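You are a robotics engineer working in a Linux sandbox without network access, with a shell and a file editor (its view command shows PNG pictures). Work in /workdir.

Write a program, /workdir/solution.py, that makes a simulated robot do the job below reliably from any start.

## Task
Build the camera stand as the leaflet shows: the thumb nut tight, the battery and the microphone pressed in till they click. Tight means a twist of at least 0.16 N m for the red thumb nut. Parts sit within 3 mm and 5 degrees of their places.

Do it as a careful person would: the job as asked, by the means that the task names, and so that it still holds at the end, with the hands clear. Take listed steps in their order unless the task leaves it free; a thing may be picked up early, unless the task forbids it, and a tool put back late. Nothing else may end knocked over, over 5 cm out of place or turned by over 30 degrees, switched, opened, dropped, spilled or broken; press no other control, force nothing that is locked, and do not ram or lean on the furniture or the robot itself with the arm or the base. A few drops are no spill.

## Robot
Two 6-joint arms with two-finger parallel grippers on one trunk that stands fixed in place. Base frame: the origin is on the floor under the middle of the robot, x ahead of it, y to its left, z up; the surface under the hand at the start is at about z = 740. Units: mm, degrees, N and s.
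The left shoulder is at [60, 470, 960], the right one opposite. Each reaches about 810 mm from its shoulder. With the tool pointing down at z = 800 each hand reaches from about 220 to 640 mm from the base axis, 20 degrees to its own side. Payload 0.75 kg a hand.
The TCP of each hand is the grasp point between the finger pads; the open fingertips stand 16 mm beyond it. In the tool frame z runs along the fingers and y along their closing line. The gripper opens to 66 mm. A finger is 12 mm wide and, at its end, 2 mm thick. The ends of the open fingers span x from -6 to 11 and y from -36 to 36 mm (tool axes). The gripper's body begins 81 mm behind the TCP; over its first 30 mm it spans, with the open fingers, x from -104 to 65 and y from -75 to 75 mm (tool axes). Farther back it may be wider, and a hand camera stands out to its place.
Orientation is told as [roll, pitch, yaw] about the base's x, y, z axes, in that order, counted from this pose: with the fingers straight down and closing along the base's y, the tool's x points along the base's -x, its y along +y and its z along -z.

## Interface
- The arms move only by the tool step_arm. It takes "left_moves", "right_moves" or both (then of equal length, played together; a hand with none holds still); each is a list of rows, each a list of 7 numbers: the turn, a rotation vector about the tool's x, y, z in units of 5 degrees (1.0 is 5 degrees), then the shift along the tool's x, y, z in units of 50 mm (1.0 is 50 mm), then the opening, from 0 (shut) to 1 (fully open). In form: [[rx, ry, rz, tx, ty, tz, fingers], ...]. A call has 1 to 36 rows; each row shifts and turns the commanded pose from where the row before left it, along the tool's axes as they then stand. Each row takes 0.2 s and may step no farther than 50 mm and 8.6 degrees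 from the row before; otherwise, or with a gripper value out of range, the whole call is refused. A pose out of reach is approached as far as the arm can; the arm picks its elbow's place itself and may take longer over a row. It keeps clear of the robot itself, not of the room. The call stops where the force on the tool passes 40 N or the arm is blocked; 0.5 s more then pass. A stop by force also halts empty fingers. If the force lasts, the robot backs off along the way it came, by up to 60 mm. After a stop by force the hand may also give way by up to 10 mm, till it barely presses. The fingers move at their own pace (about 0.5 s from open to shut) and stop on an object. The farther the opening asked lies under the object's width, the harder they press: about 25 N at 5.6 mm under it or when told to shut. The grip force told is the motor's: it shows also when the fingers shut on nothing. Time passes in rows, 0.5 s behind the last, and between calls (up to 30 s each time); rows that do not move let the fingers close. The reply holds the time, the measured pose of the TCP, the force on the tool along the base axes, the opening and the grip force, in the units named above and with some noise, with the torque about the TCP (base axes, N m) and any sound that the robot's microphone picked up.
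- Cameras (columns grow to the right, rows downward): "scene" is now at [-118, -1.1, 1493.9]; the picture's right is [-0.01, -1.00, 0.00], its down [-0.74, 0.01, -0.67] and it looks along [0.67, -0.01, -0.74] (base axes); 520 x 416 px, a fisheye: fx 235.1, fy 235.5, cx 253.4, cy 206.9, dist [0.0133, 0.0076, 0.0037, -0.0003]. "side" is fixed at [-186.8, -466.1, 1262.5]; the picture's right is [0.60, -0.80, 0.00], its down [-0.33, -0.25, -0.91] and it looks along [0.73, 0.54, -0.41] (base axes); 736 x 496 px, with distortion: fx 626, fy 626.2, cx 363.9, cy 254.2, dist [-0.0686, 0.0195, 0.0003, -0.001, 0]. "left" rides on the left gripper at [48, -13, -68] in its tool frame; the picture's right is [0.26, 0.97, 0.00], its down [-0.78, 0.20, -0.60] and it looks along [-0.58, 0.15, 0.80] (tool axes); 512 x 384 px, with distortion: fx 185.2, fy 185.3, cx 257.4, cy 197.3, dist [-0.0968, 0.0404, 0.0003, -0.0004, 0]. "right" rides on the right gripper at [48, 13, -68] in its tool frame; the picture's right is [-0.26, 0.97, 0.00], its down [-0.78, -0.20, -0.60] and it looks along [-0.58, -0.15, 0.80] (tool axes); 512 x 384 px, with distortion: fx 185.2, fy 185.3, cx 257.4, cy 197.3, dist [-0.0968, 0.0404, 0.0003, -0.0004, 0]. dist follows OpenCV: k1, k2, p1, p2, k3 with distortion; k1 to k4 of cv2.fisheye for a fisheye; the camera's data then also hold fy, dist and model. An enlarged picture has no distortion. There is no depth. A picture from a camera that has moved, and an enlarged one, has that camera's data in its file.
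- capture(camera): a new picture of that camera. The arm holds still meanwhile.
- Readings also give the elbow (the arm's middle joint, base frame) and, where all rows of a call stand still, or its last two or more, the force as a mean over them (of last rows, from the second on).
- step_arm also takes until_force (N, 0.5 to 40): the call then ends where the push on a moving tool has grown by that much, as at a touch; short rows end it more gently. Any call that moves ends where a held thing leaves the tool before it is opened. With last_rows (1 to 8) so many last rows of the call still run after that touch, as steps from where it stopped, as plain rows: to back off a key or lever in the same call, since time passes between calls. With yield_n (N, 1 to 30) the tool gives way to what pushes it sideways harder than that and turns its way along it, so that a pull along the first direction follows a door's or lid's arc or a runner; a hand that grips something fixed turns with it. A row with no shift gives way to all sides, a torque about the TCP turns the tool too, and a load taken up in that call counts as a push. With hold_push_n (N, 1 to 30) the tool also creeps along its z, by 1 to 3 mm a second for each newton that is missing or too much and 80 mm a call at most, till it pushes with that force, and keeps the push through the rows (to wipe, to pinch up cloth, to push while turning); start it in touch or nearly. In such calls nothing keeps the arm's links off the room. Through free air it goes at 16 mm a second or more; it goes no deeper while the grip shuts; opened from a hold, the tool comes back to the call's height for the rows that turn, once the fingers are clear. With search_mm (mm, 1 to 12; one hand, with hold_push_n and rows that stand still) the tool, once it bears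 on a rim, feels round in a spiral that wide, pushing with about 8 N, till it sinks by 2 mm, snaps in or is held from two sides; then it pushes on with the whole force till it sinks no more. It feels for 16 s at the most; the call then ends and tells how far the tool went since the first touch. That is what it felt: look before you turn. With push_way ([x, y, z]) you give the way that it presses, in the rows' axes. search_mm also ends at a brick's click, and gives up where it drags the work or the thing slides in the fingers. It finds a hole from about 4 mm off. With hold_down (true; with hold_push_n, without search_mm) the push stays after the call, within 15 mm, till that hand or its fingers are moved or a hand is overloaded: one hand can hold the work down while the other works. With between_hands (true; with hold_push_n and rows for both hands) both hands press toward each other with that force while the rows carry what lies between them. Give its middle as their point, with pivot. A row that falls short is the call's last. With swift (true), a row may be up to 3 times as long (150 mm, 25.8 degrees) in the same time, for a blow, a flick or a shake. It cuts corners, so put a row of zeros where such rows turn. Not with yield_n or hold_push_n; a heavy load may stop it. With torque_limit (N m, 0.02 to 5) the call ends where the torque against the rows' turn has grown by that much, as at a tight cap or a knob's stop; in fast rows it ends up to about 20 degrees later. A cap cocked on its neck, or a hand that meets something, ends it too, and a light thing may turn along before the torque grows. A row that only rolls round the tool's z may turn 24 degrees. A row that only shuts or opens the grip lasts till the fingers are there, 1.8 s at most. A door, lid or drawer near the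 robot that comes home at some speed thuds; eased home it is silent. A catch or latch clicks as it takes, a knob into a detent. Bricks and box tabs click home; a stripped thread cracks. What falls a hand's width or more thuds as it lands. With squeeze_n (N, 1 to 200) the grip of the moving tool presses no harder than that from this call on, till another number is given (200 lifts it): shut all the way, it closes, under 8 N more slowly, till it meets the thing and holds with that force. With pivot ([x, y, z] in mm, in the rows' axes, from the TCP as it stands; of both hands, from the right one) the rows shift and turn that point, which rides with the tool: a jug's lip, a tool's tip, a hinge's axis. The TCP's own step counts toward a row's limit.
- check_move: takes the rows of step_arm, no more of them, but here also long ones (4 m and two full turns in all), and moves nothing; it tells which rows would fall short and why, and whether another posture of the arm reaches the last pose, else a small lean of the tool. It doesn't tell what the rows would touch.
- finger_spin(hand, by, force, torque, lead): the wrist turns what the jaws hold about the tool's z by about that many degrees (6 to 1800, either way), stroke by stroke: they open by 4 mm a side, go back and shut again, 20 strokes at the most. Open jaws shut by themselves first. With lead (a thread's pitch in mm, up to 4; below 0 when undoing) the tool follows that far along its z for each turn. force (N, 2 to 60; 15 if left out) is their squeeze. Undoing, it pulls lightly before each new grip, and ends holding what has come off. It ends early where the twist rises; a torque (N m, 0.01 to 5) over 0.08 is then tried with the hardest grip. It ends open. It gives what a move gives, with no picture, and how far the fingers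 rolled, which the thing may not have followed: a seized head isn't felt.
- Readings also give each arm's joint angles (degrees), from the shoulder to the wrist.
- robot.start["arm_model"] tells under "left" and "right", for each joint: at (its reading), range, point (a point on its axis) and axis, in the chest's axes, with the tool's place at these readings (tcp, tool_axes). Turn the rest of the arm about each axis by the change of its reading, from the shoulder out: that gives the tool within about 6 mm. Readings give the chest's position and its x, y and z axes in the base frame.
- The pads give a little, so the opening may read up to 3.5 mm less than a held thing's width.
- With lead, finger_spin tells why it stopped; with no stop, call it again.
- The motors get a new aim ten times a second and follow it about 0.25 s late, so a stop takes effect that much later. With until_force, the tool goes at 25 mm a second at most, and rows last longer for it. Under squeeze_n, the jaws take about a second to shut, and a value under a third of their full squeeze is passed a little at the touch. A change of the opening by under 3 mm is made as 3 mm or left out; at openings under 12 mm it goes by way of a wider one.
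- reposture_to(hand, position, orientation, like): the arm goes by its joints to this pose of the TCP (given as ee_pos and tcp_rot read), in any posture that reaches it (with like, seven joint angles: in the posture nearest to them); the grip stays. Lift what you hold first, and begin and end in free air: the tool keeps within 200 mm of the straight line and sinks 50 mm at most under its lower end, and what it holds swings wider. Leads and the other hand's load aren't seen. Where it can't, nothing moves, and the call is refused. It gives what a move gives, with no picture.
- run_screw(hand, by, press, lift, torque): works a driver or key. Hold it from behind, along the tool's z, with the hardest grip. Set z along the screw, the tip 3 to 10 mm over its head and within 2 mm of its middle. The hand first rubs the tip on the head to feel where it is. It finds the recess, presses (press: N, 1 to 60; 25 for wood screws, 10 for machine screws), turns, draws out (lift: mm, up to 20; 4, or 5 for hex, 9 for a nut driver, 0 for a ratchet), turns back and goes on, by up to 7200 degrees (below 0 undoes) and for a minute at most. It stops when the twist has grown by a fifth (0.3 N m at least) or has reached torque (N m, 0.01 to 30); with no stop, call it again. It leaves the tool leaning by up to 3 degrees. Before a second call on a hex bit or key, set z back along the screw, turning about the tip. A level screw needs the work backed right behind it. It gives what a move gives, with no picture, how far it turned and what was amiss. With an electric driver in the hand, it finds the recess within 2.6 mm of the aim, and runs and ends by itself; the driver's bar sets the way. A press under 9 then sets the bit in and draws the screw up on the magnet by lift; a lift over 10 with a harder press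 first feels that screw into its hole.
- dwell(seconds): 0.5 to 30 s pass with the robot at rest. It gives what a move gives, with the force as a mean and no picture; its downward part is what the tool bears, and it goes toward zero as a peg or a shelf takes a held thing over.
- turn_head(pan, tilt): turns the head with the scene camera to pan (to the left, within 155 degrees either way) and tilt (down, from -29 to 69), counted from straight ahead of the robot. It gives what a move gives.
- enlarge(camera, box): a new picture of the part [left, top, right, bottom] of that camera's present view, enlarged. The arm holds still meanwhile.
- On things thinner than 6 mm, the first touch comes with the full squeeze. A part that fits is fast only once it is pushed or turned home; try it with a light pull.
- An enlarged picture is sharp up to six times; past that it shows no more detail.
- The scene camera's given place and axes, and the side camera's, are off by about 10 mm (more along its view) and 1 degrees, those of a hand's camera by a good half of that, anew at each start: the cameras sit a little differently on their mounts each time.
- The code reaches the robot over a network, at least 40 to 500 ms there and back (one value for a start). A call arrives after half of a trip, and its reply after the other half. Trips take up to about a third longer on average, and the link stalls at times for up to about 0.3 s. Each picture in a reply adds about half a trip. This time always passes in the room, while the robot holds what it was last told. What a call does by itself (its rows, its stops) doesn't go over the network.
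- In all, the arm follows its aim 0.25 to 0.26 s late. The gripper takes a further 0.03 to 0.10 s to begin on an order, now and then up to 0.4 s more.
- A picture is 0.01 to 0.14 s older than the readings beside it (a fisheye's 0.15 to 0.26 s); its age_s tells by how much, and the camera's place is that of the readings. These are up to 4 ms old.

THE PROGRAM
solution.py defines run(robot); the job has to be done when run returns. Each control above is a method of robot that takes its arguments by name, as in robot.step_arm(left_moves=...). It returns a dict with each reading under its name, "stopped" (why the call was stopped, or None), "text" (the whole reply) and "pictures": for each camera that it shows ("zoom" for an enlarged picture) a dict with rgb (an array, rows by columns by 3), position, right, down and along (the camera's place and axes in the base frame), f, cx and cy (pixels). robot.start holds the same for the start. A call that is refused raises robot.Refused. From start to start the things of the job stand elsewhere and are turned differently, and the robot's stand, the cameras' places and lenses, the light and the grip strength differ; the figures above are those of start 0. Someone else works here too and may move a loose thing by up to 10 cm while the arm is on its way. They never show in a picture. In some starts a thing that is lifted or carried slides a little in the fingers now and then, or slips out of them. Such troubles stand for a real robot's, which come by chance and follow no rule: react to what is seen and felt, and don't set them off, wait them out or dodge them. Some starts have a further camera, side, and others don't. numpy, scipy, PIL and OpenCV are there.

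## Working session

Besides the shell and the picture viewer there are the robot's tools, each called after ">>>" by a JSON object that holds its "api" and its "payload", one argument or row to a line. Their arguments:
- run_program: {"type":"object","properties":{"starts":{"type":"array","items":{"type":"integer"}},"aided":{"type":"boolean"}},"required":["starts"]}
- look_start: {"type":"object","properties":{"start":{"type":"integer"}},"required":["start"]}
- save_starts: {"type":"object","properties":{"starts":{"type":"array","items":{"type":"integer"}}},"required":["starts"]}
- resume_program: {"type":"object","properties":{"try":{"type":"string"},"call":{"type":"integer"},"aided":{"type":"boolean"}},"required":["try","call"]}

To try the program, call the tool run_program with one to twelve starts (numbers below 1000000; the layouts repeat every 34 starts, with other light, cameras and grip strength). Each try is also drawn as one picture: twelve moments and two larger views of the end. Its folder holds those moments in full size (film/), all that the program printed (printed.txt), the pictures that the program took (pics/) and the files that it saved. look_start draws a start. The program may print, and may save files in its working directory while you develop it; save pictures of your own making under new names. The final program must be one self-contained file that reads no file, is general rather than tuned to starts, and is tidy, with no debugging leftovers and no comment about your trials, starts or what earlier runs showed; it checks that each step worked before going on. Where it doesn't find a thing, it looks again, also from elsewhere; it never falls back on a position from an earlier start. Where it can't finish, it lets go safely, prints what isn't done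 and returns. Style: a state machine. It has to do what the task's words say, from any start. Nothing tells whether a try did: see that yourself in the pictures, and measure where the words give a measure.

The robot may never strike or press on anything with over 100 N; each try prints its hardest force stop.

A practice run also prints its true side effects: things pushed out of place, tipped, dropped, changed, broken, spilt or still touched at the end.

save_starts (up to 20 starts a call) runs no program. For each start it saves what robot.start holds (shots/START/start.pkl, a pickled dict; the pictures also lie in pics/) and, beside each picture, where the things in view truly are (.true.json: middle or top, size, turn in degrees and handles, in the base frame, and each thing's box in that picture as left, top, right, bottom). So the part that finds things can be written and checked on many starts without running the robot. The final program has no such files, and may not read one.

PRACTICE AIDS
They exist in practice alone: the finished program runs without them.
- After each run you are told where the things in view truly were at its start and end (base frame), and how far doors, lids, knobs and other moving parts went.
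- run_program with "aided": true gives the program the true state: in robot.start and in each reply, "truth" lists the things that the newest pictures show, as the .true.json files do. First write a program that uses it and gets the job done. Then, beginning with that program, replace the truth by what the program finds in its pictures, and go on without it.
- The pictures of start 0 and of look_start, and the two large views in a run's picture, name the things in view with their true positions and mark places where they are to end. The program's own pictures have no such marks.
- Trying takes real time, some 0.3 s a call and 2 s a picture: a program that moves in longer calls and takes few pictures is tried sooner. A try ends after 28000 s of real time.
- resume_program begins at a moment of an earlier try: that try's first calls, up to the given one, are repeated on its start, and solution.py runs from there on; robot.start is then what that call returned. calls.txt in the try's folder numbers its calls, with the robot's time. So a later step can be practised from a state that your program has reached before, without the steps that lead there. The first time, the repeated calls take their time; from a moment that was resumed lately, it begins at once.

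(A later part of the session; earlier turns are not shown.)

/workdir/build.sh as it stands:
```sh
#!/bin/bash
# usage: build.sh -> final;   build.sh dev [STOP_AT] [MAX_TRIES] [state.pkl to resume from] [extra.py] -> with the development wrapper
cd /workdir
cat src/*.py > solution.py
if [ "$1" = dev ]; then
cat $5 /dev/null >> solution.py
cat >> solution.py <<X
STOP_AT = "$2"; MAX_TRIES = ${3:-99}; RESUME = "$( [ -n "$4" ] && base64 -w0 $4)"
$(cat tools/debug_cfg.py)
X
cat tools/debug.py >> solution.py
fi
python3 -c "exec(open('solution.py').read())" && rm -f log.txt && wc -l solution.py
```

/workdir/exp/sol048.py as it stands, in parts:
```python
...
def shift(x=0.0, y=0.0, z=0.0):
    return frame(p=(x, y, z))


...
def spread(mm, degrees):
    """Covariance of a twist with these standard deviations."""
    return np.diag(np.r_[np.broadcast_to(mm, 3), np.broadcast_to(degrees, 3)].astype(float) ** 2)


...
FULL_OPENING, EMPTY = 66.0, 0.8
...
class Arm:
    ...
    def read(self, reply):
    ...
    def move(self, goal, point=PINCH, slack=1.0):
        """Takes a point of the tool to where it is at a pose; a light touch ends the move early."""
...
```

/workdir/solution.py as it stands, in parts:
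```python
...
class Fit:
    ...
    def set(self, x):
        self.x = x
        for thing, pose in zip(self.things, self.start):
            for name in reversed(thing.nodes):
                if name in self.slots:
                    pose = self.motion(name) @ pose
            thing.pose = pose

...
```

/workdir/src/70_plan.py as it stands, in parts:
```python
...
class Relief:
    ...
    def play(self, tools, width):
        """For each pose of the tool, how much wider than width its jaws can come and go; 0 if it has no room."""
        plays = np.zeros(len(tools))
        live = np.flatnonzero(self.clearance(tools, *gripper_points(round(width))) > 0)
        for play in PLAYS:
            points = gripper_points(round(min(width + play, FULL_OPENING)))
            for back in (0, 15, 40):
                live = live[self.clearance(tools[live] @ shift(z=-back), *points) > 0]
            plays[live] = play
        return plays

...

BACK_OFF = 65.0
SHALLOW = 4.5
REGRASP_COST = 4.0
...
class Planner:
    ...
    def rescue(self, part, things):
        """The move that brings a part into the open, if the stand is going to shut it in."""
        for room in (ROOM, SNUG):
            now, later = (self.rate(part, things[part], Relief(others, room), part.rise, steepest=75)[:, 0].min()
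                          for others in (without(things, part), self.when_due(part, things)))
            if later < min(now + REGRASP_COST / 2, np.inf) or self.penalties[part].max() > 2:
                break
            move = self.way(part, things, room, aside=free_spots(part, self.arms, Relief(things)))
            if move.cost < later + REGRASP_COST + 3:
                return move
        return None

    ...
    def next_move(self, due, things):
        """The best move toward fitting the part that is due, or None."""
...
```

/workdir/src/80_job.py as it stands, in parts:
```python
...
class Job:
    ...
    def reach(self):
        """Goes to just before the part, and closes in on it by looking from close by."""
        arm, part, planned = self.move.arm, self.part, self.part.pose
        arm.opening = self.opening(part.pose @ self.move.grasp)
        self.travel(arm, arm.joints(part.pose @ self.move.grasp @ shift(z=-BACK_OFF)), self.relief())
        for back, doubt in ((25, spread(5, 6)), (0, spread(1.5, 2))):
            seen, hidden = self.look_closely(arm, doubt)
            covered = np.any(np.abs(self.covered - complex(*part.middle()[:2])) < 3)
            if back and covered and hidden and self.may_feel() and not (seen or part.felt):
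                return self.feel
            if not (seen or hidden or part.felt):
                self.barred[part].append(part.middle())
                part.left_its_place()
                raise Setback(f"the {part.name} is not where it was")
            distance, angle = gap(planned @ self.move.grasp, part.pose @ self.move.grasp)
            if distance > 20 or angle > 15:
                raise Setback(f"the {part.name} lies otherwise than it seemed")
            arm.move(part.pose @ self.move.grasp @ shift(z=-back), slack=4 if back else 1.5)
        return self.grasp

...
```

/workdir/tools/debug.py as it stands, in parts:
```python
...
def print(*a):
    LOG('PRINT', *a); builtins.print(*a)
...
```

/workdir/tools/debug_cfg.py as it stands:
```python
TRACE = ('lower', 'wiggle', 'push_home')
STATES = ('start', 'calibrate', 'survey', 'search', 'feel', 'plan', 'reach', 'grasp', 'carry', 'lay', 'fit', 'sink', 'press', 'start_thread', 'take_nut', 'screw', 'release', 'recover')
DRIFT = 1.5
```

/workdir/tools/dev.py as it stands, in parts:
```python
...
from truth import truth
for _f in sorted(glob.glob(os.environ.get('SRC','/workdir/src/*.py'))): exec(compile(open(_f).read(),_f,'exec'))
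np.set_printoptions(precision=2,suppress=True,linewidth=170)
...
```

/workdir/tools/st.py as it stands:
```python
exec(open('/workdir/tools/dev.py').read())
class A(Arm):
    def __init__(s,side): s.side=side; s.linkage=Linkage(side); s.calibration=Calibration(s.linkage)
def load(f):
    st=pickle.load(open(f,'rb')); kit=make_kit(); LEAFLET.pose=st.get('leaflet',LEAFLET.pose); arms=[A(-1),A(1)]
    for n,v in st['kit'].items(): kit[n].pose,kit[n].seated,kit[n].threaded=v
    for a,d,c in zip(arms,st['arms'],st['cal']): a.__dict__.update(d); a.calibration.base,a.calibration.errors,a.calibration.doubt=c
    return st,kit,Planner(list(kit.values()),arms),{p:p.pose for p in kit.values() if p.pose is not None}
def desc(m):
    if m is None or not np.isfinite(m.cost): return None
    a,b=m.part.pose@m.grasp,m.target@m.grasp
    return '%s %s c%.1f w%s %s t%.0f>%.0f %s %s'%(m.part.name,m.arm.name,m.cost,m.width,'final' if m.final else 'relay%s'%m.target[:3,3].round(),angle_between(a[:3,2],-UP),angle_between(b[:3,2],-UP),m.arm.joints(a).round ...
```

```bash
cd /workdir && python3 - <<'X'
import re
def sub(f,a,b):
    s=open(f).read(); assert s.count(a)==1,(f,a,s.count(a)); open(f,'w').write(s.replace(a,b))
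sub('src/70_plan.py',"            plays[live] = play\n","            plays[live] = min(play, FULL_OPENING - width)\n")
sub('src/70_plan.py',"if later < min(now + REGRASP_COST / 2, np.inf)","if later < min(now + REGRASP_COST / 3, np.inf)")
sub('src/70_plan.py','''"""The move that brings a part into the open, if the stand is going to shut it in."""''','''"""The move that brings a part into the open, if the stand is going to make it hard to take."""''')
sub('src/70_plan.py',"BACK_OFF = 65.0\n","BACK_OFF, LINE_UP = 65.0, 25.0\n")
sub('src/80_job.py','''        """Goes to just before the part, and closes in on it by looking from close by."""''','''        """Goes to just before the part, lines the jaws up by looking from close by, and puts them round it."""''')
sub('src/80_job.py',"        for back, doubt in ((25, spread(5, 6)), (0, spread(1.5, 2))):\n","        for first, doubt in ((True, spread(5, 6)), (False, spread(1.5, 2))):\n")
sub('src/80_job.py',"            if back and covered and","            if first and covered and")
sub('src/80_job.py',"            arm.move(part.pose @ self.move.grasp @ shift(z=-back), slack=4 if back else 1.5)\n","            arm.move(part.pose @ self.move.grasp @ shift(z=-LINE_UP), slack=4 if first else 1.5)\n        arm.move(part.pose @ self.move.grasp, slack=1.5)\n")
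X
cat > /tmp/t3.py <<'X'
exec(open('/workdir/tools/st.py').read())
lay=pickle.load(open('/tmp/lay.pkl','rb'))
for l,f in sorted(lay.items()):
    st,kit,pl,things=load(f)
    print(l,desc(pl.next_move(kit['battery'],things)),flush=True)
X
mkdir -p /tmp/oldsrc; python3 - <<'X'
import glob,os
for f in glob.glob('/workdir/src/*.py'):
    s=open(f).read().replace("min(play, FULL_OPENING - width)","play").replace("REGRASP_COST / 3","REGRASP_COST / 2")
    open('/tmp/oldsrc/'+os.path.basename(f),'w').write(s)
X
(SRC='/tmp/oldsrc/*.py' python3 /tmp/t3.py > /tmp/old.txt &) ; python3 /tmp/t3.py > /tmp/new.txt; sleep 15; diff /tmp/old.txt /tmp/new.txt; wc -l /tmp/old.txt /tmp/new.txt; nproc
```

```text
6,8c6,8
< 5 battery left c0.2 w26 final t4>5 [ 27.  15. 137.   6.  31.  42.] 
< 6 battery left c1.9 w56 final t22>20 [ 27.  44.  79. -24.  63. 121.] 
< 7 column left c5.9 w20 relay[-10. 320.   9.] t5>5 [11. 42. 62. -3. 72.  8.] 
---
> 5 camera left c4.9 w42 relay[-20. 340.   9.] t19>20 [ 32.  56.  53. -15.  59.  50.] 
> 6 battery left c2.1 w26 final t27>25 [ 20.  32. 107. -17.  17.  27.] 
> 7 column left c6.5 w20 relay[-10. 320.   9.] t5>5 [11. 42. 62. -3. 72.  8.] 
19,20c19,20
< 19 camera right c6.6 w60 relay[  -0. -350.    9.] t25>25 [37. 59. 48. -4. 49.  5.] 
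< 20 battery left c3.8 w56 final t41>25 [-22.  67.  41.  43.  74. -84.] 
---
> 19 camera right c8.3 w60 relay[  -0. -350.    9.] t25>25 [37. 59. 48. -4. 49.  5.] 
> 20 battery left c4.4 w56 final t41>25 [-22.  67.  41.  43.  74. -84.] 
22c22
< 22 battery left c9.0 w26 relay[-29. 206.  22.] t0>0 [ 48.  25. 121.  -0.  35. -51.] 
---
> 22 battery left c9.6 w26 relay[-29. 206.  22.] t0>0 [ 48.  25. 121.  -0.  35. -51.] 
31c31
< 32 battery left c9.2 w26 relay[-13. 309.  22.] t1>0 [ 14.  13. 144.  -1.  26. -71.] 
---
> 32 battery left c9.8 w26 relay[-13. 309.  22.] t1>0 [ 14.  13. 144.  -1.  26. -71.] 
  32 /tmp/old.txt
  32 /tmp/new.txt
  64 total
2
```

```bash
cd /workdir && ./build.sh dev
```

```text
2764 solution.py
```

>>> {"api": "run_program", "payload": {
  "starts": [1025,1977,1978,1991,2005,1975,1983,1996,1992,1979]
}}

```text
start 1025: the program ran to its end; ended at 1428 s after 685 calls; force stops 0; side effects: none; picture: runs/055_start1025/film.png
truly, at the start (base frame, mm): square column middle [548.0, 522.0, 836.0], turned -90.0 degrees; black arm middle [471.0, 395.0, 767.0], turned 0.0 degrees; steel counterweight middle [554.0, -248.0, 757.0], turned -76.0 degrees; ring light middle [639.0, -138.0, 756.0], turned 86.0 degrees; blue camera middle [601.0, 187.0, 770.0], turned -170.0 degrees; orange battery middle [289.0, 340.0, 753.0], turned -72.0 degrees; red thumb nut middle [296.0, -48.0, 747.0], turned -169.0 degrees; microphone middle [385.0, -50.0, 770.0], turned 108.0 degrees; steel foot middle [468.0, 163.0, 771.0], turned -90.0 degrees; project board middle [473.0, 160.0, 759.0], turned -90.0 degrees; leaflet middle [804.0, 164.0, 873.0], turned -96.0 degrees
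truly, at the end (base frame, mm): square column middle [468.0, 204.0, 846.0], turned -90.0 degrees; black arm middle [468.0, 152.0, 916.0], turned -90.0 degrees; steel counterweight middle [468.0, 264.0, 921.0], turned -169.0 degrees; ring light middle [468.0, 93.0, 913.0], turned 111.0 degrees; blue camera middle [469.0, 92.0, 912.0], turned 91.0 degrees; orange battery middle [469.0, 267.0, 772.0], turned -90.0 degrees; red thumb nut middle [468.0, 202.0, 929.0], turned -159.0 degrees; microphone middle [468.0, 91.0, 950.0], turned 124.0 degrees
seated ['foot', 'batt', 'colu', 'arm', 'thum', 'coun', 'ring', 'came', 'micr'] tries [0, 2, 1, 1, 2, 2, 1, 1, 1] real 1752

start 1977: the program ran to its end; ended at 1478 s after 714 calls; force stops 0; side effects: none; picture: runs/055_start1977/film.png
truly, at the start (base frame, mm): square column middle [548.0, 522.0, 836.0], turned -90.0 degrees; black arm middle [471.0, 395.0, 767.0], turned 0.0 degrees; steel counterweight middle [554.0, -248.0, 757.0], turned -76.0 degrees; ring light middle [639.0, -138.0, 756.0], turned 86.0 degrees; blue camera middle [601.0, 187.0, 770.0], turned -170.0 degrees; orange battery middle [288.0, 340.0, 753.0], turned -72.0 degrees; red thumb nut middle [296.0, -48.0, 747.0], turned -169.0 degrees; microphone middle [385.0, -49.0, 770.0], turned 108.0 degrees; steel foot middle [468.0, 163.0, 771.0], turned -90.0 degrees; project board middle [473.0, 160.0, 759.0], turned -90.0 degrees
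truly, at the end (base frame, mm): square column middle [469.0, 204.0, 846.0], turned -90.0 degrees; black arm middle [469.0, 152.0, 916.0], turned -89.0 degrees; steel counterweight middle [468.0, 264.0, 921.0], turned 177.0 degrees; ring light middle [469.0, 94.0, 913.0], turned 111.0 degrees; blue camera middle [470.0, 92.0, 912.0], turned 91.0 degrees; orange battery middle [469.0, 267.0, 772.0], turned -90.0 degrees; red thumb nut middle [469.0, 203.0, 929.0], turned -147.0 degrees; microphone middle [470.0, 91.0, 950.0], turned 111.0 degrees
seated ['foot', 'batt', 'colu', 'arm', 'thum', 'coun', 'ring', 'came', 'micr'] tries [0, 2, 1, 1, 2, 2, 1, 1, 1] real 1738

start 1978: the program ran to its end; ended at 1428 s after 745 calls; force stops 0; side effects: none; picture: runs/055_start1978/film.png
truly, at the start (base frame, mm): square column middle [598.0, 322.0, 836.0], turned -90.0 degrees; black arm middle [521.0, 195.0, 767.0], turned 0.0 degrees; steel counterweight middle [408.0, -445.0, 758.0], turned 135.0 degrees; ring light middle [585.0, -265.0, 758.0], turned -90.0 degrees; blue camera middle [377.0, -295.0, 770.0], turned 58.0 degrees; orange battery middle [530.0, 313.0, 762.0], turned 77.0 degrees; red thumb nut middle [357.0, -81.0, 747.0], turned 101.0 degrees; microphone middle [417.0, -379.0, 761.0], turned -24.0 degrees; steel foot middle [518.0, -37.0, 771.0], turned -90.0 degrees; project board middle [523.0, -40.0, 759.0], turned -90.0 degrees
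truly, at the end (base frame, mm): square column middle [519.0, 4.0, 846.0], turned -90.0 degrees; black arm middle [521.0, -48.0, 916.0], turned -89.0 degrees; steel counterweight middle [519.0, 65.0, 921.0], turned -91.0 degrees; ring light middle [521.0, -106.0, 913.0], turned -144.0 degrees; blue camera middle [522.0, -107.0, 913.0], turned 91.0 degrees; orange battery middle [518.0, 67.0, 772.0], turned 90.0 degrees; red thumb nut middle [520.0, 3.0, 929.0], turned 161.0 degrees; microphone middle [523.0, -108.0, 950.0], turned -100.0 degrees
seated ['foot', 'batt', 'colu', 'arm', 'thum', 'coun', 'ring', 'came', 'micr'] tries [0, 1, 1, 1, 2, 1, 1, 1, 1] real 1720

start 1991: the program ran to its end; ended at 1646 s after 790 calls; force stops 0; side effects: none; picture: runs/055_start1991/film.png
truly, at the start (base frame, mm): square column middle [548.0, 322.0, 836.0], turned -90.0 degrees; black arm middle [471.0, 195.0, 767.0], turned 0.0 degrees; steel counterweight middle [289.0, -317.0, 752.0], turned 180.0 degrees; ring light middle [535.0, -265.0, 758.0], turned -90.0 degrees; blue camera middle [589.0, -89.0, 770.0], turned 121.0 degrees; orange battery middle [665.0, 316.0, 753.0], turned -9.0 degrees; red thumb nut middle [288.0, -125.0, 747.0], turned -69.0 degrees; microphone middle [299.0, -249.0, 752.0], turned -1.0 degrees; steel foot middle [468.0, -37.0, 771.0], turned -90.0 degrees; project board middle [473.0, -40.0, 759.0], turned -90.0 degrees
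truly, at the end (base frame, mm): square column middle [469.0, 4.0, 846.0], turned 90.0 degrees; black arm middle [470.0, -48.0, 916.0], turned -89.0 degrees; steel counterweight middle [468.0, 64.0, 921.0], turned 123.0 degrees; ring light middle [470.0, -107.0, 913.0], turned 144.0 degrees; blue camera middle [472.0, -107.0, 912.0], turned 91.0 degrees; orange battery middle [468.0, 67.0, 772.0], turned -90.0 degrees; red thumb nut middle [469.0, 2.0, 929.0], turned -136.0 degrees; microphone middle [472.0, -108.0, 950.0], turned -75.0 degrees
seated ['foot', 'batt', 'colu', 'arm', 'thum', 'coun', 'ring', 'came', 'micr'] tries [0, 3, 1, 1, 2, 1, 1, 1, 1] real 1852

start 2005: the program ran to its end; ended at 1836 s after 776 calls; force stops 0; side effects: none; picture: runs/055_start2005/film.png
truly, at the start (base frame, mm): square column middle [648.0, 472.0, 836.0], turned -90.0 degrees; black arm middle [571.0, 345.0, 767.0], turned 0.0 degrees; steel counterweight middle [425.0, -22.0, 761.0], turned -50.0 degrees; ring light middle [683.0, -112.0, 758.0], turned -7.0 degrees; blue camera middle [600.0, -235.0, 770.0], turned -73.0 degrees; orange battery middle [439.0, 496.0, 762.0], turned 110.0 degrees; red thumb nut middle [397.0, -174.0, 747.0], turned 178.0 degrees; microphone middle [517.0, -291.0, 761.0], turned 138.0 degrees; steel foot middle [568.0, 113.0, 771.0], turned -90.0 degrees; project board middle [573.0, 110.0, 759.0], turned -90.0 degrees
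truly, at the end (base frame, mm): square column middle [569.0, 154.0, 846.0], turned -90.0 degrees; black arm middle [569.0, 102.0, 916.0], turned -90.0 degrees; steel counterweight middle [569.0, 214.0, 921.0], turned -51.0 degrees; ring light middle [570.0, 43.0, 913.0], turned 14.0 degrees; blue camera middle [570.0, 42.0, 912.0], turned 90.0 degrees; orange battery middle [568.0, 217.0, 772.0], turned 90.0 degrees; red thumb nut middle [569.0, 153.0, 929.0], turned 131.0 degrees; microphone middle [570.0, 41.0, 950.0], turned -124.0 degrees
Setback: the arm lies otherwise than it seemed.
Setback: the camera has slid too far in the jaws.
seated ['foot', 'batt', 'colu', 'arm', 'thum', 'coun', 'ring', 'came', 'micr'] tries [0, 1, 1, 2, 3, 1, 1, 3, 1] real 2041

start 1975: the program ran to its end; ended at 1674 s after 781 calls; force stops 0; side effects: none; picture: runs/055_start1975/film.png
truly, at the start (base frame, mm): square column middle [548.0, 472.0, 836.0], turned -90.0 degrees; black arm middle [471.0, 345.0, 767.0], turned 0.0 degrees; steel counterweight middle [527.0, -310.0, 752.0], turned 17.0 degrees; ring light middle [535.0, -115.0, 758.0], turned -90.0 degrees; blue camera middle [269.0, -106.0, 761.0], turned 82.0 degrees; orange battery middle [350.0, 459.0, 762.0], turned -116.0 degrees; red thumb nut middle [352.0, -204.0, 756.0], turned -89.0 degrees; microphone middle [657.0, -209.0, 752.0], turned 74.0 degrees; steel foot middle [468.0, 113.0, 771.0], turned -90.0 degrees; project board middle [473.0, 110.0, 759.0], turned -90.0 degrees
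truly, at the end (base frame, mm): square column middle [468.0, 154.0, 846.0], turned -90.0 degrees; black arm middle [469.0, 102.0, 916.0], turned -90.0 degrees; steel counterweight middle [468.0, 214.0, 921.0], turned -100.0 degrees; ring light middle [468.0, 43.0, 913.0], turned -143.0 degrees; blue camera middle [469.0, 43.0, 912.0], turned 90.0 degrees; orange battery middle [469.0, 217.0, 772.0], turned -90.0 degrees; red thumb nut middle [468.0, 153.0, 929.0], turned -14.0 degrees; microphone middle [469.0, 42.0, 950.0], turned -57.0 degrees
Setback: the right arm was stopped: stopped in row 19 (right hand): the held thing left the tool; the commanded pose is now the measured one.
Setback: something is in the way of the right hand.
seated ['foot', 'batt', 'colu', 'arm', 'thum', 'coun', 'ring', 'came', 'micr'] tries [0, 1, 1, 1, 3, 2, 1, 3, 1] real 1843

start 1983: the program ran to its end; ended at 1470 s after 752 calls; force stops 0; side effects: none; picture: runs/055_start1983/film.png
truly, at the start (base frame, mm): square column middle [548.0, 472.0, 836.0], turned -90.0 degrees; black arm middle [401.0, 361.0, 767.0], turned -173.0 degrees; steel counterweight middle [499.0, -262.0, 761.0], turned 148.0 degrees; ring light middle [535.0, -115.0, 758.0], turned -90.0 degrees; blue camera middle [330.0, -339.0, 761.0], turned 10.0 degrees; orange battery middle [466.0, 524.0, 758.0], turned -168.0 degrees; red thumb nut middle [695.0, -192.0, 747.0], turned 23.0 degrees; microphone middle [341.0, -22.0, 761.0], turned 71.0 degrees; steel foot middle [468.0, 113.0, 771.0], turned -90.0 degrees; project board middle [473.0, 110.0, 759.0], turned -90.0 degrees
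truly, at the end (base frame, mm): square column middle [469.0, 154.0, 846.0], turned -90.0 degrees; black arm middle [470.0, 102.0, 916.0], turned -89.0 degrees; steel counterweight middle [469.0, 214.0, 921.0], turned 39.0 degrees; ring light middle [470.0, 42.0, 913.0], turned -102.0 degrees; blue camera middle [471.0, 43.0, 912.0], turned 91.0 degrees; orange battery middle [469.0, 217.0, 772.0], turned -90.0 degrees; red thumb nut middle [469.0, 152.0, 929.0], turned 66.0 degrees; microphone middle [471.0, 42.0, 950.0], turned -75.0 degrees
Setback: the right arm was stopped: stopped in row 8 (right hand): the held thing left the tool; the commanded pose is now the measured one.
seated ['foot', 'batt', 'colu', 'arm', 'thum', 'coun', 'ring', 'came', 'micr'] tries [0, 1, 1, 1, 3, 3, 1, 1, 1] real 1780

start 1996: the program ran to its end; ended at 1542 s after 734 calls; force stops 0; side effects: none; picture: runs/055_start1996/film.png
truly, at the start (base frame, mm): square column middle [548.0, 322.0, 836.0], turned -90.0 degrees; black arm middle [418.0, 286.0, 767.0], turned -90.0 degrees; steel counterweight middle [338.0, -226.0, 761.0], turned 83.0 degrees; ring light middle [542.0, -296.0, 758.0], turned 101.0 degrees; blue camera middle [272.0, -87.0, 761.0], turned -60.0 degrees; orange battery middle [315.0, 50.0, 760.0], turned 138.0 degrees; red thumb nut middle [428.0, -335.0, 756.0], turned 162.0 degrees; microphone middle [492.0, -469.0, 752.0], turned 12.0 degrees; steel foot middle [468.0, -37.0, 771.0], turned -90.0 degrees; project board middle [473.0, -40.0, 759.0], turned -90.0 degrees
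truly, at the end (base frame, mm): square column middle [469.0, 4.0, 846.0], turned -90.0 degrees; black arm middle [470.0, -48.0, 916.0], turned -89.0 degrees; steel counterweight middle [469.0, 65.0, 921.0], turned 23.0 degrees; ring light middle [470.0, -107.0, 913.0], turned -57.0 degrees; blue camera middle [471.0, -108.0, 912.0], turned 91.0 degrees; orange battery middle [468.0, 67.0, 772.0], turned -90.0 degrees; red thumb nut middle [469.0, 2.0, 929.0], turned -85.0 degrees; microphone middle [471.0, -109.0, 950.0], turned -65.0 degrees
Setback: the battery is not where it was.
seated ['foot', 'batt', 'colu', 'arm', 'thum', 'coun', 'ring', 'came', 'micr'] tries [0, 2, 1, 1, 2, 1, 1, 2, 1] real 1805

start 1992: the program ran to its end; ended at 1529 s after 704 calls; force stops 0; side effects: none; picture: runs/055_start1992/film.png
truly, at the start (base frame, mm): square column middle [598.0, 522.0, 836.0], turned -90.0 degrees; black arm middle [414.0, 524.0, 767.0], turned 128.0 degrees; steel counterweight middle [499.0, -20.0, 761.0], turned 98.0 degrees; ring light middle [632.0, -70.0, 758.0], turned -81.0 degrees; blue camera middle [398.0, 40.0, 770.0], turned -4.0 degrees; orange battery middle [658.0, 561.0, 761.0], turned 130.0 degrees; red thumb nut middle [571.0, -287.0, 747.0], turned -97.0 degrees; microphone middle [365.0, -121.0, 755.0], turned 132.0 degrees; steel foot middle [518.0, 163.0, 771.0], turned -90.0 degrees; project board middle [523.0, 160.0, 759.0], turned -90.0 degrees
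truly, at the end (base frame, mm): square column middle [519.0, 204.0, 846.0], turned 90.0 degrees; black arm middle [519.0, 152.0, 916.0], turned -90.0 degrees; steel counterweight middle [519.0, 264.0, 921.0], turned 10.0 degrees; ring light middle [519.0, 93.0, 913.0], turned -90.0 degrees; blue camera middle [520.0, 93.0, 912.0], turned -90.0 degrees; orange battery middle [519.0, 267.0, 772.0], turned 90.0 degrees; red thumb nut middle [519.0, 202.0, 929.0], turned 19.0 degrees; microphone middle [520.0, 92.0, 950.0], turned -106.0 degrees
Setback: the battery is not where it was.
seated ['foot', 'batt', 'colu', 'arm', 'thum', 'coun', 'ring', 'came', 'micr'] tries [0, 3, 1, 1, 3, 1, 1, 1, 1] real 1821

start 1979: the program ran to its end; ended at 1529 s after 794 calls; force stops 0; side effects: none; picture: runs/055_start1979/film.png
truly, at the start (base frame, mm): square column middle [598.0, 372.0, 836.0], turned -90.0 degrees; black arm middle [423.0, 315.0, 767.0], turned -94.0 degrees; steel counterweight middle [378.0, -277.0, 761.0], turned 13.0 degrees; ring light middle [591.0, -197.0, 758.0], turned -84.0 degrees; blue camera middle [343.0, 44.0, 761.0], turned -180.0 degrees; orange battery middle [711.0, 322.0, 753.0], turned 171.0 degrees; red thumb nut middle [348.0, -339.0, 747.0], turned 38.0 degrees; microphone middle [628.0, -364.0, 761.0], turned -5.0 degrees; steel foot middle [518.0, 13.0, 771.0], turned -90.0 degrees; project board middle [523.0, 10.0, 759.0], turned -90.0 degrees
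truly, at the end (base frame, mm): square column middle [518.0, 54.0, 846.0], turned 0.0 degrees; black arm middle [520.0, 2.0, 916.0], turned -89.0 degrees; steel counterweight middle [518.0, 114.0, 921.0], turned -1.0 degrees; ring light middle [521.0, -57.0, 913.0], turned -134.0 degrees; blue camera middle [521.0, -57.0, 912.0], turned -89.0 degrees; orange battery middle [518.0, 117.0, 772.0], turned 90.0 degrees; red thumb nut middle [519.0, 53.0, 929.0], turned 123.0 degrees; microphone middle [522.0, -58.0, 950.0], turned -105.0 degrees
seated ['foot', 'batt', 'colu', 'arm', 'thum', 'coun', 'ring', 'came', 'micr'] tries [0, 2, 1, 1, 2, 2, 1, 1, 1] real 1907
```

View /workdir/runs/055_start1978/film.png

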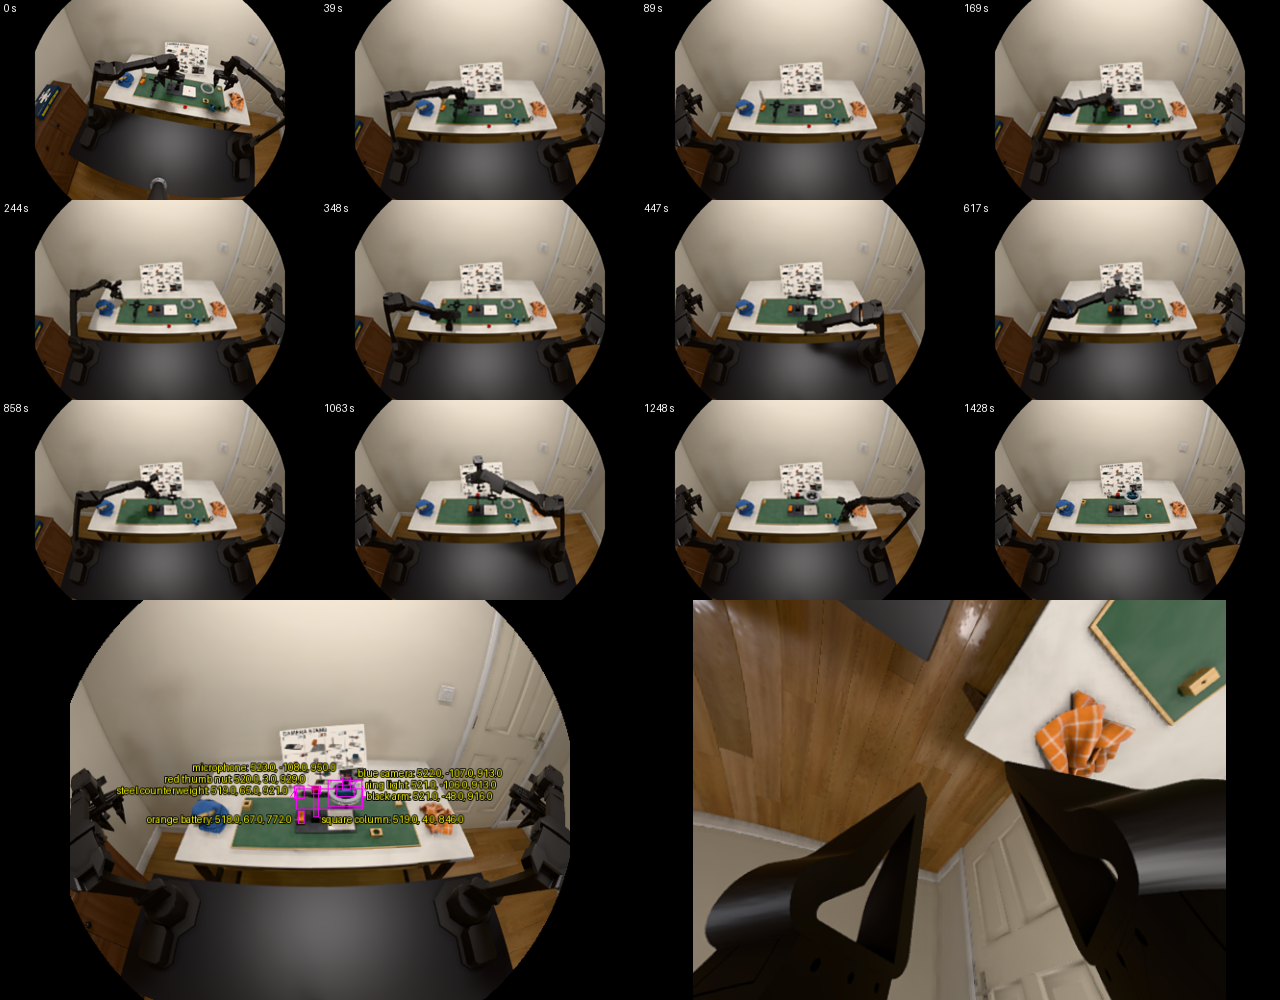

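```bash
cd /workdir && ls runs/055_start1978 runs/055_start1978/film && cat runs/055_start1978/printed.txt | head; ls shots/6/pics; python3 -c "
import json;d=json.load(open('shots/6/pics/000_scene.true.json'));print(json.dumps(d)[:2500])"
```

```text
runs/055_start1978:
calls.txt
film
film.png
log.txt
o
pics
printed.txt
raw.pkl
s
solution.py

runs/055_start1978/film:
00_0s.png
01_39s.png
02_89s.png
03_169s.png
04_244s.png
05_348s.png
06_447s.png
07_617s.png
08_858s.png
09_1063s.png
10_1248s.png
11_1428s.png
seated ['foot', 'batt', 'colu', 'arm', 'thum', 'coun', 'ring', 'came', 'micr'] tries [0, 1, 1, 1, 2, 1, 1, 1, 1] real 1720
000_left.json
000_left.png
000_left.true.json
000_right.json
000_right.png
000_right.true.json
000_scene.json
000_scene.png
000_scene.true.json
000_side.json
000_side.png
000_side.true.json
{"time_s": 0.0, "things": [{"name": "square column", "centre": [598.0, 322.0, 836.0], "size": [20.0, 20.0, 174.0], "yaw": -90.0, "tilt": 0, "foot_top_z": [749.0, 923.0], "box": [90, 241, 107, 264]}, {"name": "black arm", "centre": [521.0, 195.0, 767.0], "size": [257.0, 138.0, 37.0], "yaw": 0.0, "tilt": 0, "foot_top_z": [749.0, 786.0], "box": [117, 248, 152, 300]}, {"name": "steel counterweight", "centre": [408.0, -445.0, 758.0], "size": [38.0, 38.0, 24.0], "yaw": 135.0, "tilt": 21, "foot_top_z": [737.0, 779.0], "box": [283, 234, 294, 244]}, {"name": "ring light", "centre": [585.0, -265.0, 758.0], "size": [128.0, 128.0, 18.0], "yaw": -90.0, "tilt": 0, "foot_top_z": [749.0, 767.0], "box": [218, 214, 247, 237]}, {"name": "blue camera", "centre": [377.0, -295.0, 770.0], "size": [60.0, 42.0, 43.0], "yaw": 58.0, "tilt": 0, "foot_top_z": [749.0, 792.0], "box": [252, 247, 268, 262]}, {"name": "orange battery", "centre": [530.0, 313.0, 762.0], "size": [26.0, 56.0, 26.0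], "yaw": 77.0, "tilt": 0, "foot_top_z": [749.0, 775.0], "box": [102, 268, 115, 284]}, {"name": "red thumb nut", "centre": [357.0, -81.0, 747.0], "size": [30.0, 30.0, 15.0], "yaw": 101.0, "tilt": 0, "foot_top_z": [740.0, 755.0], "box": [206, 278, 215, 286]}, {"name": "microphone", "centre": [418.0, -378.0, 761.0], "size": [24.0, 24.0, 60.0], "yaw": -24.0, "tilt": 90, "foot_top_z": [749.0, 773.0], "box": [271, 238, 277, 249]}, {"name": "steel foot", "centre": [518.0, -37.0, 771.0], "size": [255.0, 136.0, 44.0], "yaw": -90.0, "tilt": 0, "foot_top_z": [749.0, 793.0], "box": [156, 232, 223, 280]}, {"name": "project board", "centre": [523.0, -40.0, 759.0], "size": [790.0, 300.0, 39.0], "yaw": -90.0, "tilt": 0, "foot_top_z": [740.0, 779.0], "box": [94, 204, 291, 327]}]}
```

```bash
cd /workdir
for s in 1025 1977 1991 2005 1975 1996; do echo "--- $s"; grep -A12 "move camera" runs/055_start$s/log.txt | grep "move cam\|settle\|width\|PRINT" | cut -c1-150; done; grep -h "force" runs/055_*/log.txt | head; grep -B14 -A3 "something is in the way" runs/055_start1975/log.txt | cut -c1-170
```

```text
--- 1025
  89.4  424   move camera left cost 4.9  w 42 RELAY [-20. 340.   9.] t0.0 y90 tilts 20 20 [ 32.  56.  54. -16.  58.  51.] [  5.  28. 110. -27.  48. 11
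 190.0  447   settle l from [0.4 1.4 0.9 0.1 0.1 0.2] to [-0.3  0.2  0.2 -0.2  0.3 -0.1] calls 2
 193.8  449   settle l from [-1.3 -0.4 -0.3  0.2  0.2 -0.4] to [ 0.1 -0.5 -0.1  0.1 -0.1 -0. ] calls 1
 199.6  457   width 41.8
1201.9 1481   move camera left cost 0.5  w 42 final tilts 10 10 [  0.  26. 110. -14.  45. 102.] [ 40.  39.  56.   8.  79. -51.]
1220.9 1501   settle l from [-0.   0.4 -1.8 -0.   0.2 -0. ] to [-0.   0.4 -1.8 -0.   0.2 -0. ] calls 0
1226.9 1503   settle l from [-1.2  0.5  0.4  0.4 -0.   0.2] to [-0.3 -0.2  0.3  0.2 -0.2 -0.2] calls 1
--- 1977
  91.6  433   move camera left cost 4.9  w 42 RELAY [-20. 340.   9.] t0.0 y-60 tilts 15 15 [ 31.  58.  48. -11.  65.  46.] [-12.  24. 115.  24.  39. -
 196.7  452   settle l from [-1.3  0.9 -2.6  0.4  0.3 -0.1] to [ 0.3 -0.5 -1.2  0.   0.1  0. ] calls 3
 200.5  455   settle l from [ 1.3 -0.1  2.1 -0.2 -0.3  0.2] to [-0.6  0.3  1.8 -0.   0.3 -0.3] calls 1
 206.4  459   width 41.5
1285.1 1519   move camera left cost 0.6  w 42 final tilts 10 10 [ -9.  24. 113.  15.  40. -79.] [ 40.  39.  56.   8.  79. -50.]
1304.3 1541   settle l from [-0.  -0.6 -1.2  0.2  0.1  0.1] to [-0.  -0.6 -1.2  0.2  0.1  0.1] calls 0
1310.6 1543   settle l from [-1.2  0.5 -0.9  0.   0.3 -0.1] to [ 0.1 -0.5 -0.8 -0.1 -0.2 -0.3] calls 1
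--- 1991
  95.0  389   move camera right cost 8.1  w 60 RELAY [  -0. -350.    9.] t0.0 y30 tilts 25 25 [36. 58. 52. -2. 47.  4.] [ 23.  29. 108. -38.  47. 109.
 172.2  420   settle r from [ 0.4  0.3 -2.8  0.1  0.3  0. ] to [ 0.2  0.4 -0.6 -0.2  0.6 -0.1] calls 3
 176.1  421   settle r from [ 0.4 -1.4 -0.3  0.  -0.   0.1] to [-0.3 -0.3  0.9  0.4  0.2 -0.1] calls 1
1465.7 1675   move camera right cost 0.5  w 42 final tilts 10 10 [ 11.  26. 109.   2.  37. -23.] [ 40.  38.  56.   4.  80. -50.]
1488.5 1690   settle r from [ 1.5  0.1  0.3 -0.  -0.2 -0.1] to [-0.4 -0.3 -0.4  0.   0.3 -0.2] calls 1
1492.4 1692   settle r from [-0.3 -0.7 -1.3 -0.2  0.1  0. ] to [-0.4  0.2 -1.2  0.   0.1 -0. ] calls 1
--- 2005
1382.4 1677   move camera right cost 10.8  w 42 RELAY [-110. -130.    9.] t0.0 y90 tilts 26 25 [  14.   63.   40.   28.   79. -102.] [ 41.  52.  63.  
1434.8 1705   settle r from [-1.9  0.6 -1.5 -0.3  0.4  0.2] to [-0.4 -0.   1.3 -0.5  0.1  0.3] calls 3
1438.9 1707   settle r from [ 0.9  0.5 -0.6 -0.  -0.2  0.1] to [ 0.2 -0.5 -1.  -0.2 -0.   0.1] calls 1
1509.5 1798   move camera right cost 10.4  w 42 RELAY [-110. -130.    9.] t0.0 y-90 tilts 25 25 [21. 36. 96. 37. 44. 85.] [ 41.  51.  65.  27.  50. 11
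1555.7 1821   settle r from [-0.1  0.6 -0.6 -0.   0.1  0.1] to [-0.4  0.3 -1.2 -0.   0.3 -0.3] calls 2
1561.8 1824   settle r from [ 0.8  0.5  0.6  0.2 -0.5  0.1] to [ 0.1 -0.4 -0.  -0.1 -0.2  0.1] calls 2
1607.7 1873   move camera left cost 5.2  w 60 final tilts 45 45 [ 62.  58.  58. -53.  53.  92.] [ 49.  49.  49. -41.  58.  64.]
1647.9 1893   settle l from [ 0.7  0.5 -1.1  0.5  0.2  0.2] to [ 0.4  0.4 -1.6  0.4  0.3  0.4] calls 1
1652.2 1895   settle l from [-0.2 -0.8 -0.8 -0.4  0.   0.2] to [-0.4 -0.2 -1.7  0.2  0.1 -0.2] calls 1
--- 1975
1260.0 1438   move camera right cost 13.0  w 60 RELAY [ -50. -312.   30.] t90.0 y0 tilts 15 15 [  57.   36.   98.   13.   55. -125.] [ 40.  38.  91. -
1301.1 1464   settle r from [-1.8 -0.1 -1.9 -0.1 -0.  -0.3] to [ 0.1  0.4 -2.2  0.1 -0.6  0.2] calls 2
1306.5 1467   settle r from [-0.3 -1.9  0.3 -0.2 -0.1 -0. ] to [ 0.1 -0.3  0.4  0.  -0.1 -0.4] calls 2
1342.6 1527   move camera right cost 5.8  w 60 final tilts 39 50 [28. 47. 82. 19. 84. 29.] [ 65.  54.  41. -52.  68.  78.]
1375.2 1551   settle r from [-0.5  0.1 -0.1 -0.1  0.1  0.3] to [-0.5  0.1 -0.1 -0.1  0.1  0.3] calls 0
1379.8 1553   settle r from [-0.4  0.2 -0.6 -0.2  0.  -0. ] to [-0.4  0.2 -0.6 -0.2  0.  -0. ] calls 0
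1457.6 1629   move camera right cost 2.6  w 42 final tilts 45 45 [  49.   28.  125. -103.   33.  141.] [ 44.  46.  54.  36.  54. -62.]
1487.4 1652   settle r from [-0.9 -1.4 -1.9 -1.   0.5 -0.4] to [ 0.2  0.3 -0.8 -0.5  0.  -0.2] calls 2
1492.8 1655   settle r from [ 1.4  2.   1.6  0.3 -0.2 -0.2] to [ 0.4 -0.   0.3 -0.2  0.1 -0.2] calls 2
--- 1996
1239.9 1515   move camera right cost 13.3  w 60 RELAY [  10. -252.   30.] t90.0 y0 tilts 15 15 [  60.   39.   91.    7.   60. -158.] [ 26.  37.  93. -
1292.0 1551   settle r from [-0.8 -0.6 -1.4  0.2  0.1  0.1] to [-0.3  0.4 -1.7  0.5 -0.1 -0.2] calls 2
1294.3 1552   settle r from [ 0.5 -0.4  0.9  0.2 -0.   0.2] to [ 0.5 -0.4  0.9  0.2 -0.   0.2] calls 0
1350.1 1607   move camera right cost 5.3  w 60 final tilts 45 45 [   0.   38.  105.   58.   52. -136.] [ 56.  24.  93. -54.  44. -95.]
1373.9 1624   settle r from [ 0.3  1.7 -1.4 -0.  -0.  -0.4] to [ 0.   0.4 -1.5  0.1 -0.2 -0.3] calls 1
1380.8 1627   settle r from [-1.   0.   0.8  0.1  0.3  0. ] to [-0.5 -0.   1.1  0.2  0.2 -0. ] calls 3
1454.8 1712     force l [ 5.5 -6.1 22.7] tips at [ -4.  -77.7 222. ]
1457.4 1716     force l [ 3.9 -4.5 26. ] tips at [ -6.8 -78.  220.6]
1406.3 1694     force r [-2.1  1.2 25.2] tips at [  1.7 -68.8 214.1]
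1407.6 1696     force r [-3.6 -0.7 23.9] tips at [  1.1 -69.2 213.9]
1623.7 1830     force r [ 4.3 -1.  24.4] tips at [ -2.6 -67.9 218.8]
1625.1 1832     force r [ 4.8 -1.2 23.8] tips at [ -2.4 -67.9 218.7]
1368.9 1541   fit#148 part[-0.1 -0.  -0.2  0.1  0.1  0.1] came 0.83/0.81
1368.9 1541   weigh#149 camera 0.30 [-139.7 -330.7   29.8] t90.1 y80 moved 0.0 0.0
1375.2 1549   fit#150 hand[-0.1 -0.2 -0.   0.3 -0.  -0.1] brd 0.83/0.77
1375.2 1550   weigh#151 camera 0.26 [-139.8 -331.    29.8] t90.4 y80 moved 0.3 0.5
1375.2 1551   fit#152 part[-0.   0.  -0.2  0.3  0.1  0.1] came 0.78/0.75
1375.2 1551   weigh#153 camera 0.26 [-139.7 -331.    29.9] t90.2 y80 moved 0.0 0.0
1375.2 1551   settle r from [-0.5  0.1 -0.1 -0.1  0.1  0.3] to [-0.5  0.1 -0.1 -0.1  0.1  0.3] calls 0
1379.8 1553   settle r from [-0.4  0.2 -0.6 -0.2  0.  -0. ] to [-0.4  0.2 -0.6 -0.2  0.  -0. ] calls 0
1379.8 1553 == grasp camera call 475
1385.8 1558   width 59.4
1385.8 1558 == carry camera call 478
1395.2 1570   fit#154 hand[-0.2 -1.  -1.6 -0.3 -0.1 -0.2] scene[-0.4 -0.3  0.4 -0.   0.   0. ] foot[ 0.6  0.6  0.  -0.   0.   0.2] batte[ 0.9 -0.3 -0.2  0.1 -0.   0.2] co
1395.2 1570   held: off [ 0.6 -1.6 26.  -0.6 -4.2  0.7] target moved [-0.2  0.1 -0.2  0.2  0.9 -0.4] grip [ 2.2 -0.4  4.1 -0.8 -3.6 -0.1] w 59.1
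1395.2 1570 == fit camera call 480
1409.3 1579 PRINT Setback: something is in the way of the right hand.
1409.3 1579 == recover camera call 486
1415.7 1584 == carry camera call 489
1429.3 1597   fit#155 hand[ 0.9 -0.1  0.5 -0.2  0.1  0.1] foot[-0.  -0.2  0.  -0.  -0.  -0. ] batte[-2.   0.1 -1.   0.2  0.1 -0.3] colum[-0.5 -0.2 -2.5  0.4  0.1 -0.1] ar
```

```bash
cd /workdir && ./build.sh && awk 'length>120' solution.py | wc -l && python3 - <<'X'
import ast,re,collections
src=open('solution.py').read(); t=ast.parse(src)
names=collections.Counter(re.findall(r'[A-Za-z_]\w*',src))
defs=set()
for n in ast.walk(t):
    if isinstance(n,(ast.FunctionDef,ast.ClassDef)): defs.add(n.name)
    if isinstance(n,ast.Name) and isinstance(n.ctx,ast.Store): defs.add(n.id)
    if isinstance(n,ast.Attribute) and isinstance(n.ctx,ast.Store): defs.add(n.attr)
print('once only:',[d for d in defs if names[d]<2])
for f in ast.walk(t):
    if isinstance(f,ast.FunctionDef):
        loads={n.id for n in ast.walk(f) if isinstance(n,ast.Name) and isinstance(n.ctx,ast.Load)}
        st={n.id for n in ast.walk(f) if isinstance(n,ast.Name) and isinstance(n.ctx,ast.Store)}|{a.arg for a in f.args.args}
        u=[x for x in st-loads if x not in('_','self','cls')]
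        if u: print('unused in',f.name,u)
print(re.findall(r'.*(?:open\(|pickle|truth|debug|TODO|trial|start \d|runs?/).*',src))
X
grep -n "print(" solution.py
```

```text
2569 solution.py
0
once only: []
[]
1933:                print(f"Setback: {setback}.")
1938:                print(f"Not done: the {part.name} is not fitted.")
2066:            print(f"The {part.name} has come off.")
2231:                    print("The leaflet is not seen; the hands keep clear of the back of the table.")
2237:        print("The board was not found.")
2372:            print(f"No hand can bring the {self.part.name} to its place from where it seems to lie.")
```

```bash
cd /workdir && grep -h "in the way of" runs/0[2-5]*/printed.txt | wc -l; grep -l "in the way of" runs/0[2-5]*/printed.txt; sed -n '/1409.3/,/1457.6/p' runs/055_start1975/log.txt | cut -c1-190 | head -24; cp runs/055_start1975/o/154_fit.jpg /tmp/a.jpg; ls runs/055_start1975/s | grep came
```

```text
17
runs/024_start1/printed.txt
runs/026_start0/printed.txt
runs/026_start1/printed.txt
runs/026_start20/printed.txt
runs/026_start9/printed.txt
runs/029_start32/printed.txt
runs/030_start14/printed.txt
runs/030_start19/printed.txt
runs/035_start18/printed.txt
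runs/038_start1002/printed.txt
runs/055_start1975/printed.txt
1409.3 1579 PRINT Setback: something is in the way of the right hand.
1409.3 1579 == recover camera call 486
1415.7 1584 == carry camera call 489
1429.3 1597   fit#155 hand[ 0.9 -0.1  0.5 -0.2  0.1  0.1] foot[-0.  -0.2  0.  -0.  -0.  -0. ] batte[-2.   0.1 -1.   0.2  0.1 -0.3] colum[-0.5 -0.2 -2.5  0.4  0.1 -0.1] arm[-0.3  0.9 -3.2  0.
1429.3 1597   held: off [ 4.8 -1.3 44.3 -0.2 -1.1 -0.3] target moved [0. 0. 0. 0. 0. 0.] grip [ 0.5  0.9 -0.1  0.6 -0.   0.4] w 59.1
1429.3 1597 == lay camera call 491
1442.4 1608     lower z 3.7 1.5 0.2 0.4 0.3 0.5 0.4 0.6 | Fz 2 2 2 2 6 7 12 14
1442.4 1608       end [3.2 2.4 0.6] [ 1.2  0.1 -0.8] F [-6.5 -3.7 13.9] M [-0.36  0.03 -0.06] w 59.1
1448.4 1612 == survey camera call 503
1457.6 1622   weigh#0 ring light 0.76 [ -5.5 -65.4 164.8] t1.3 y-91 moved 1.9 1.3
0595_plan_came.pkl
0622_plan_came.pkl
0640_fit_came.pkl
0670_plan_came.pkl
0692_fit_came.pkl
```

View /tmp/a.jpg

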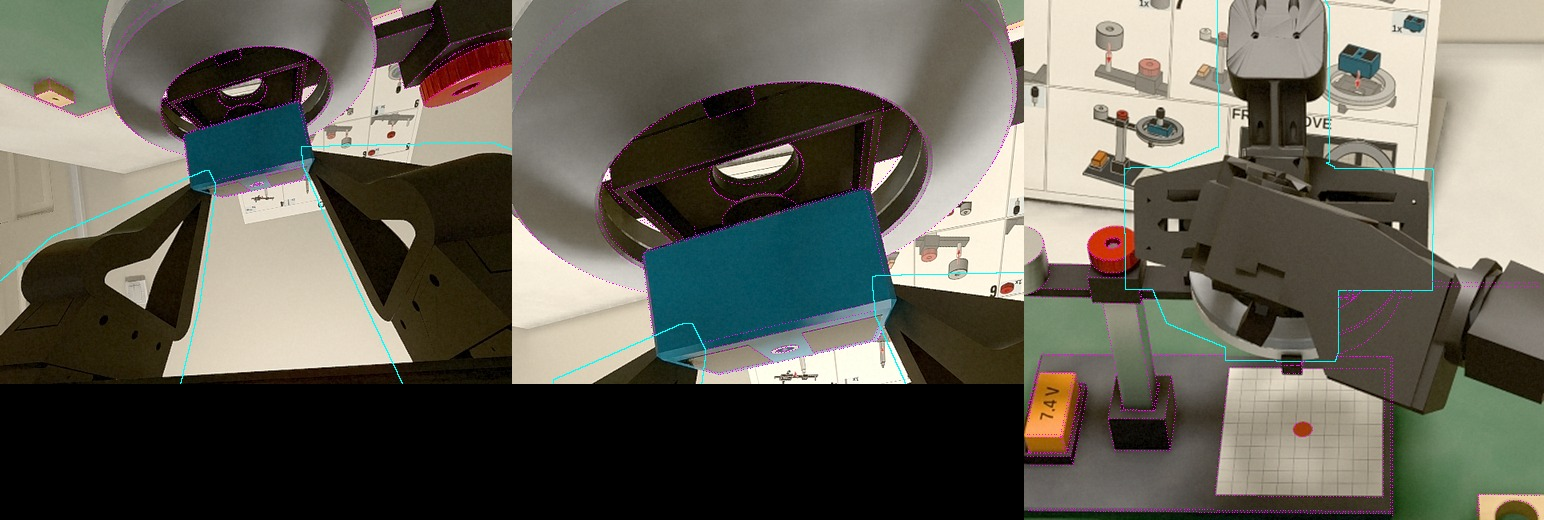

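```bash
cd /workdir && cp solution.py exp/sol056.py && tail -3 solution.py && md5sum solution.py && df -h /workdir | tail -1
```

```text
def run(robot):
    Job(robot).run()
5d88d117f52ac527b179e653ab9ef4a4  solution.py
/dev/vda        252G   13G   69G  17% /
```

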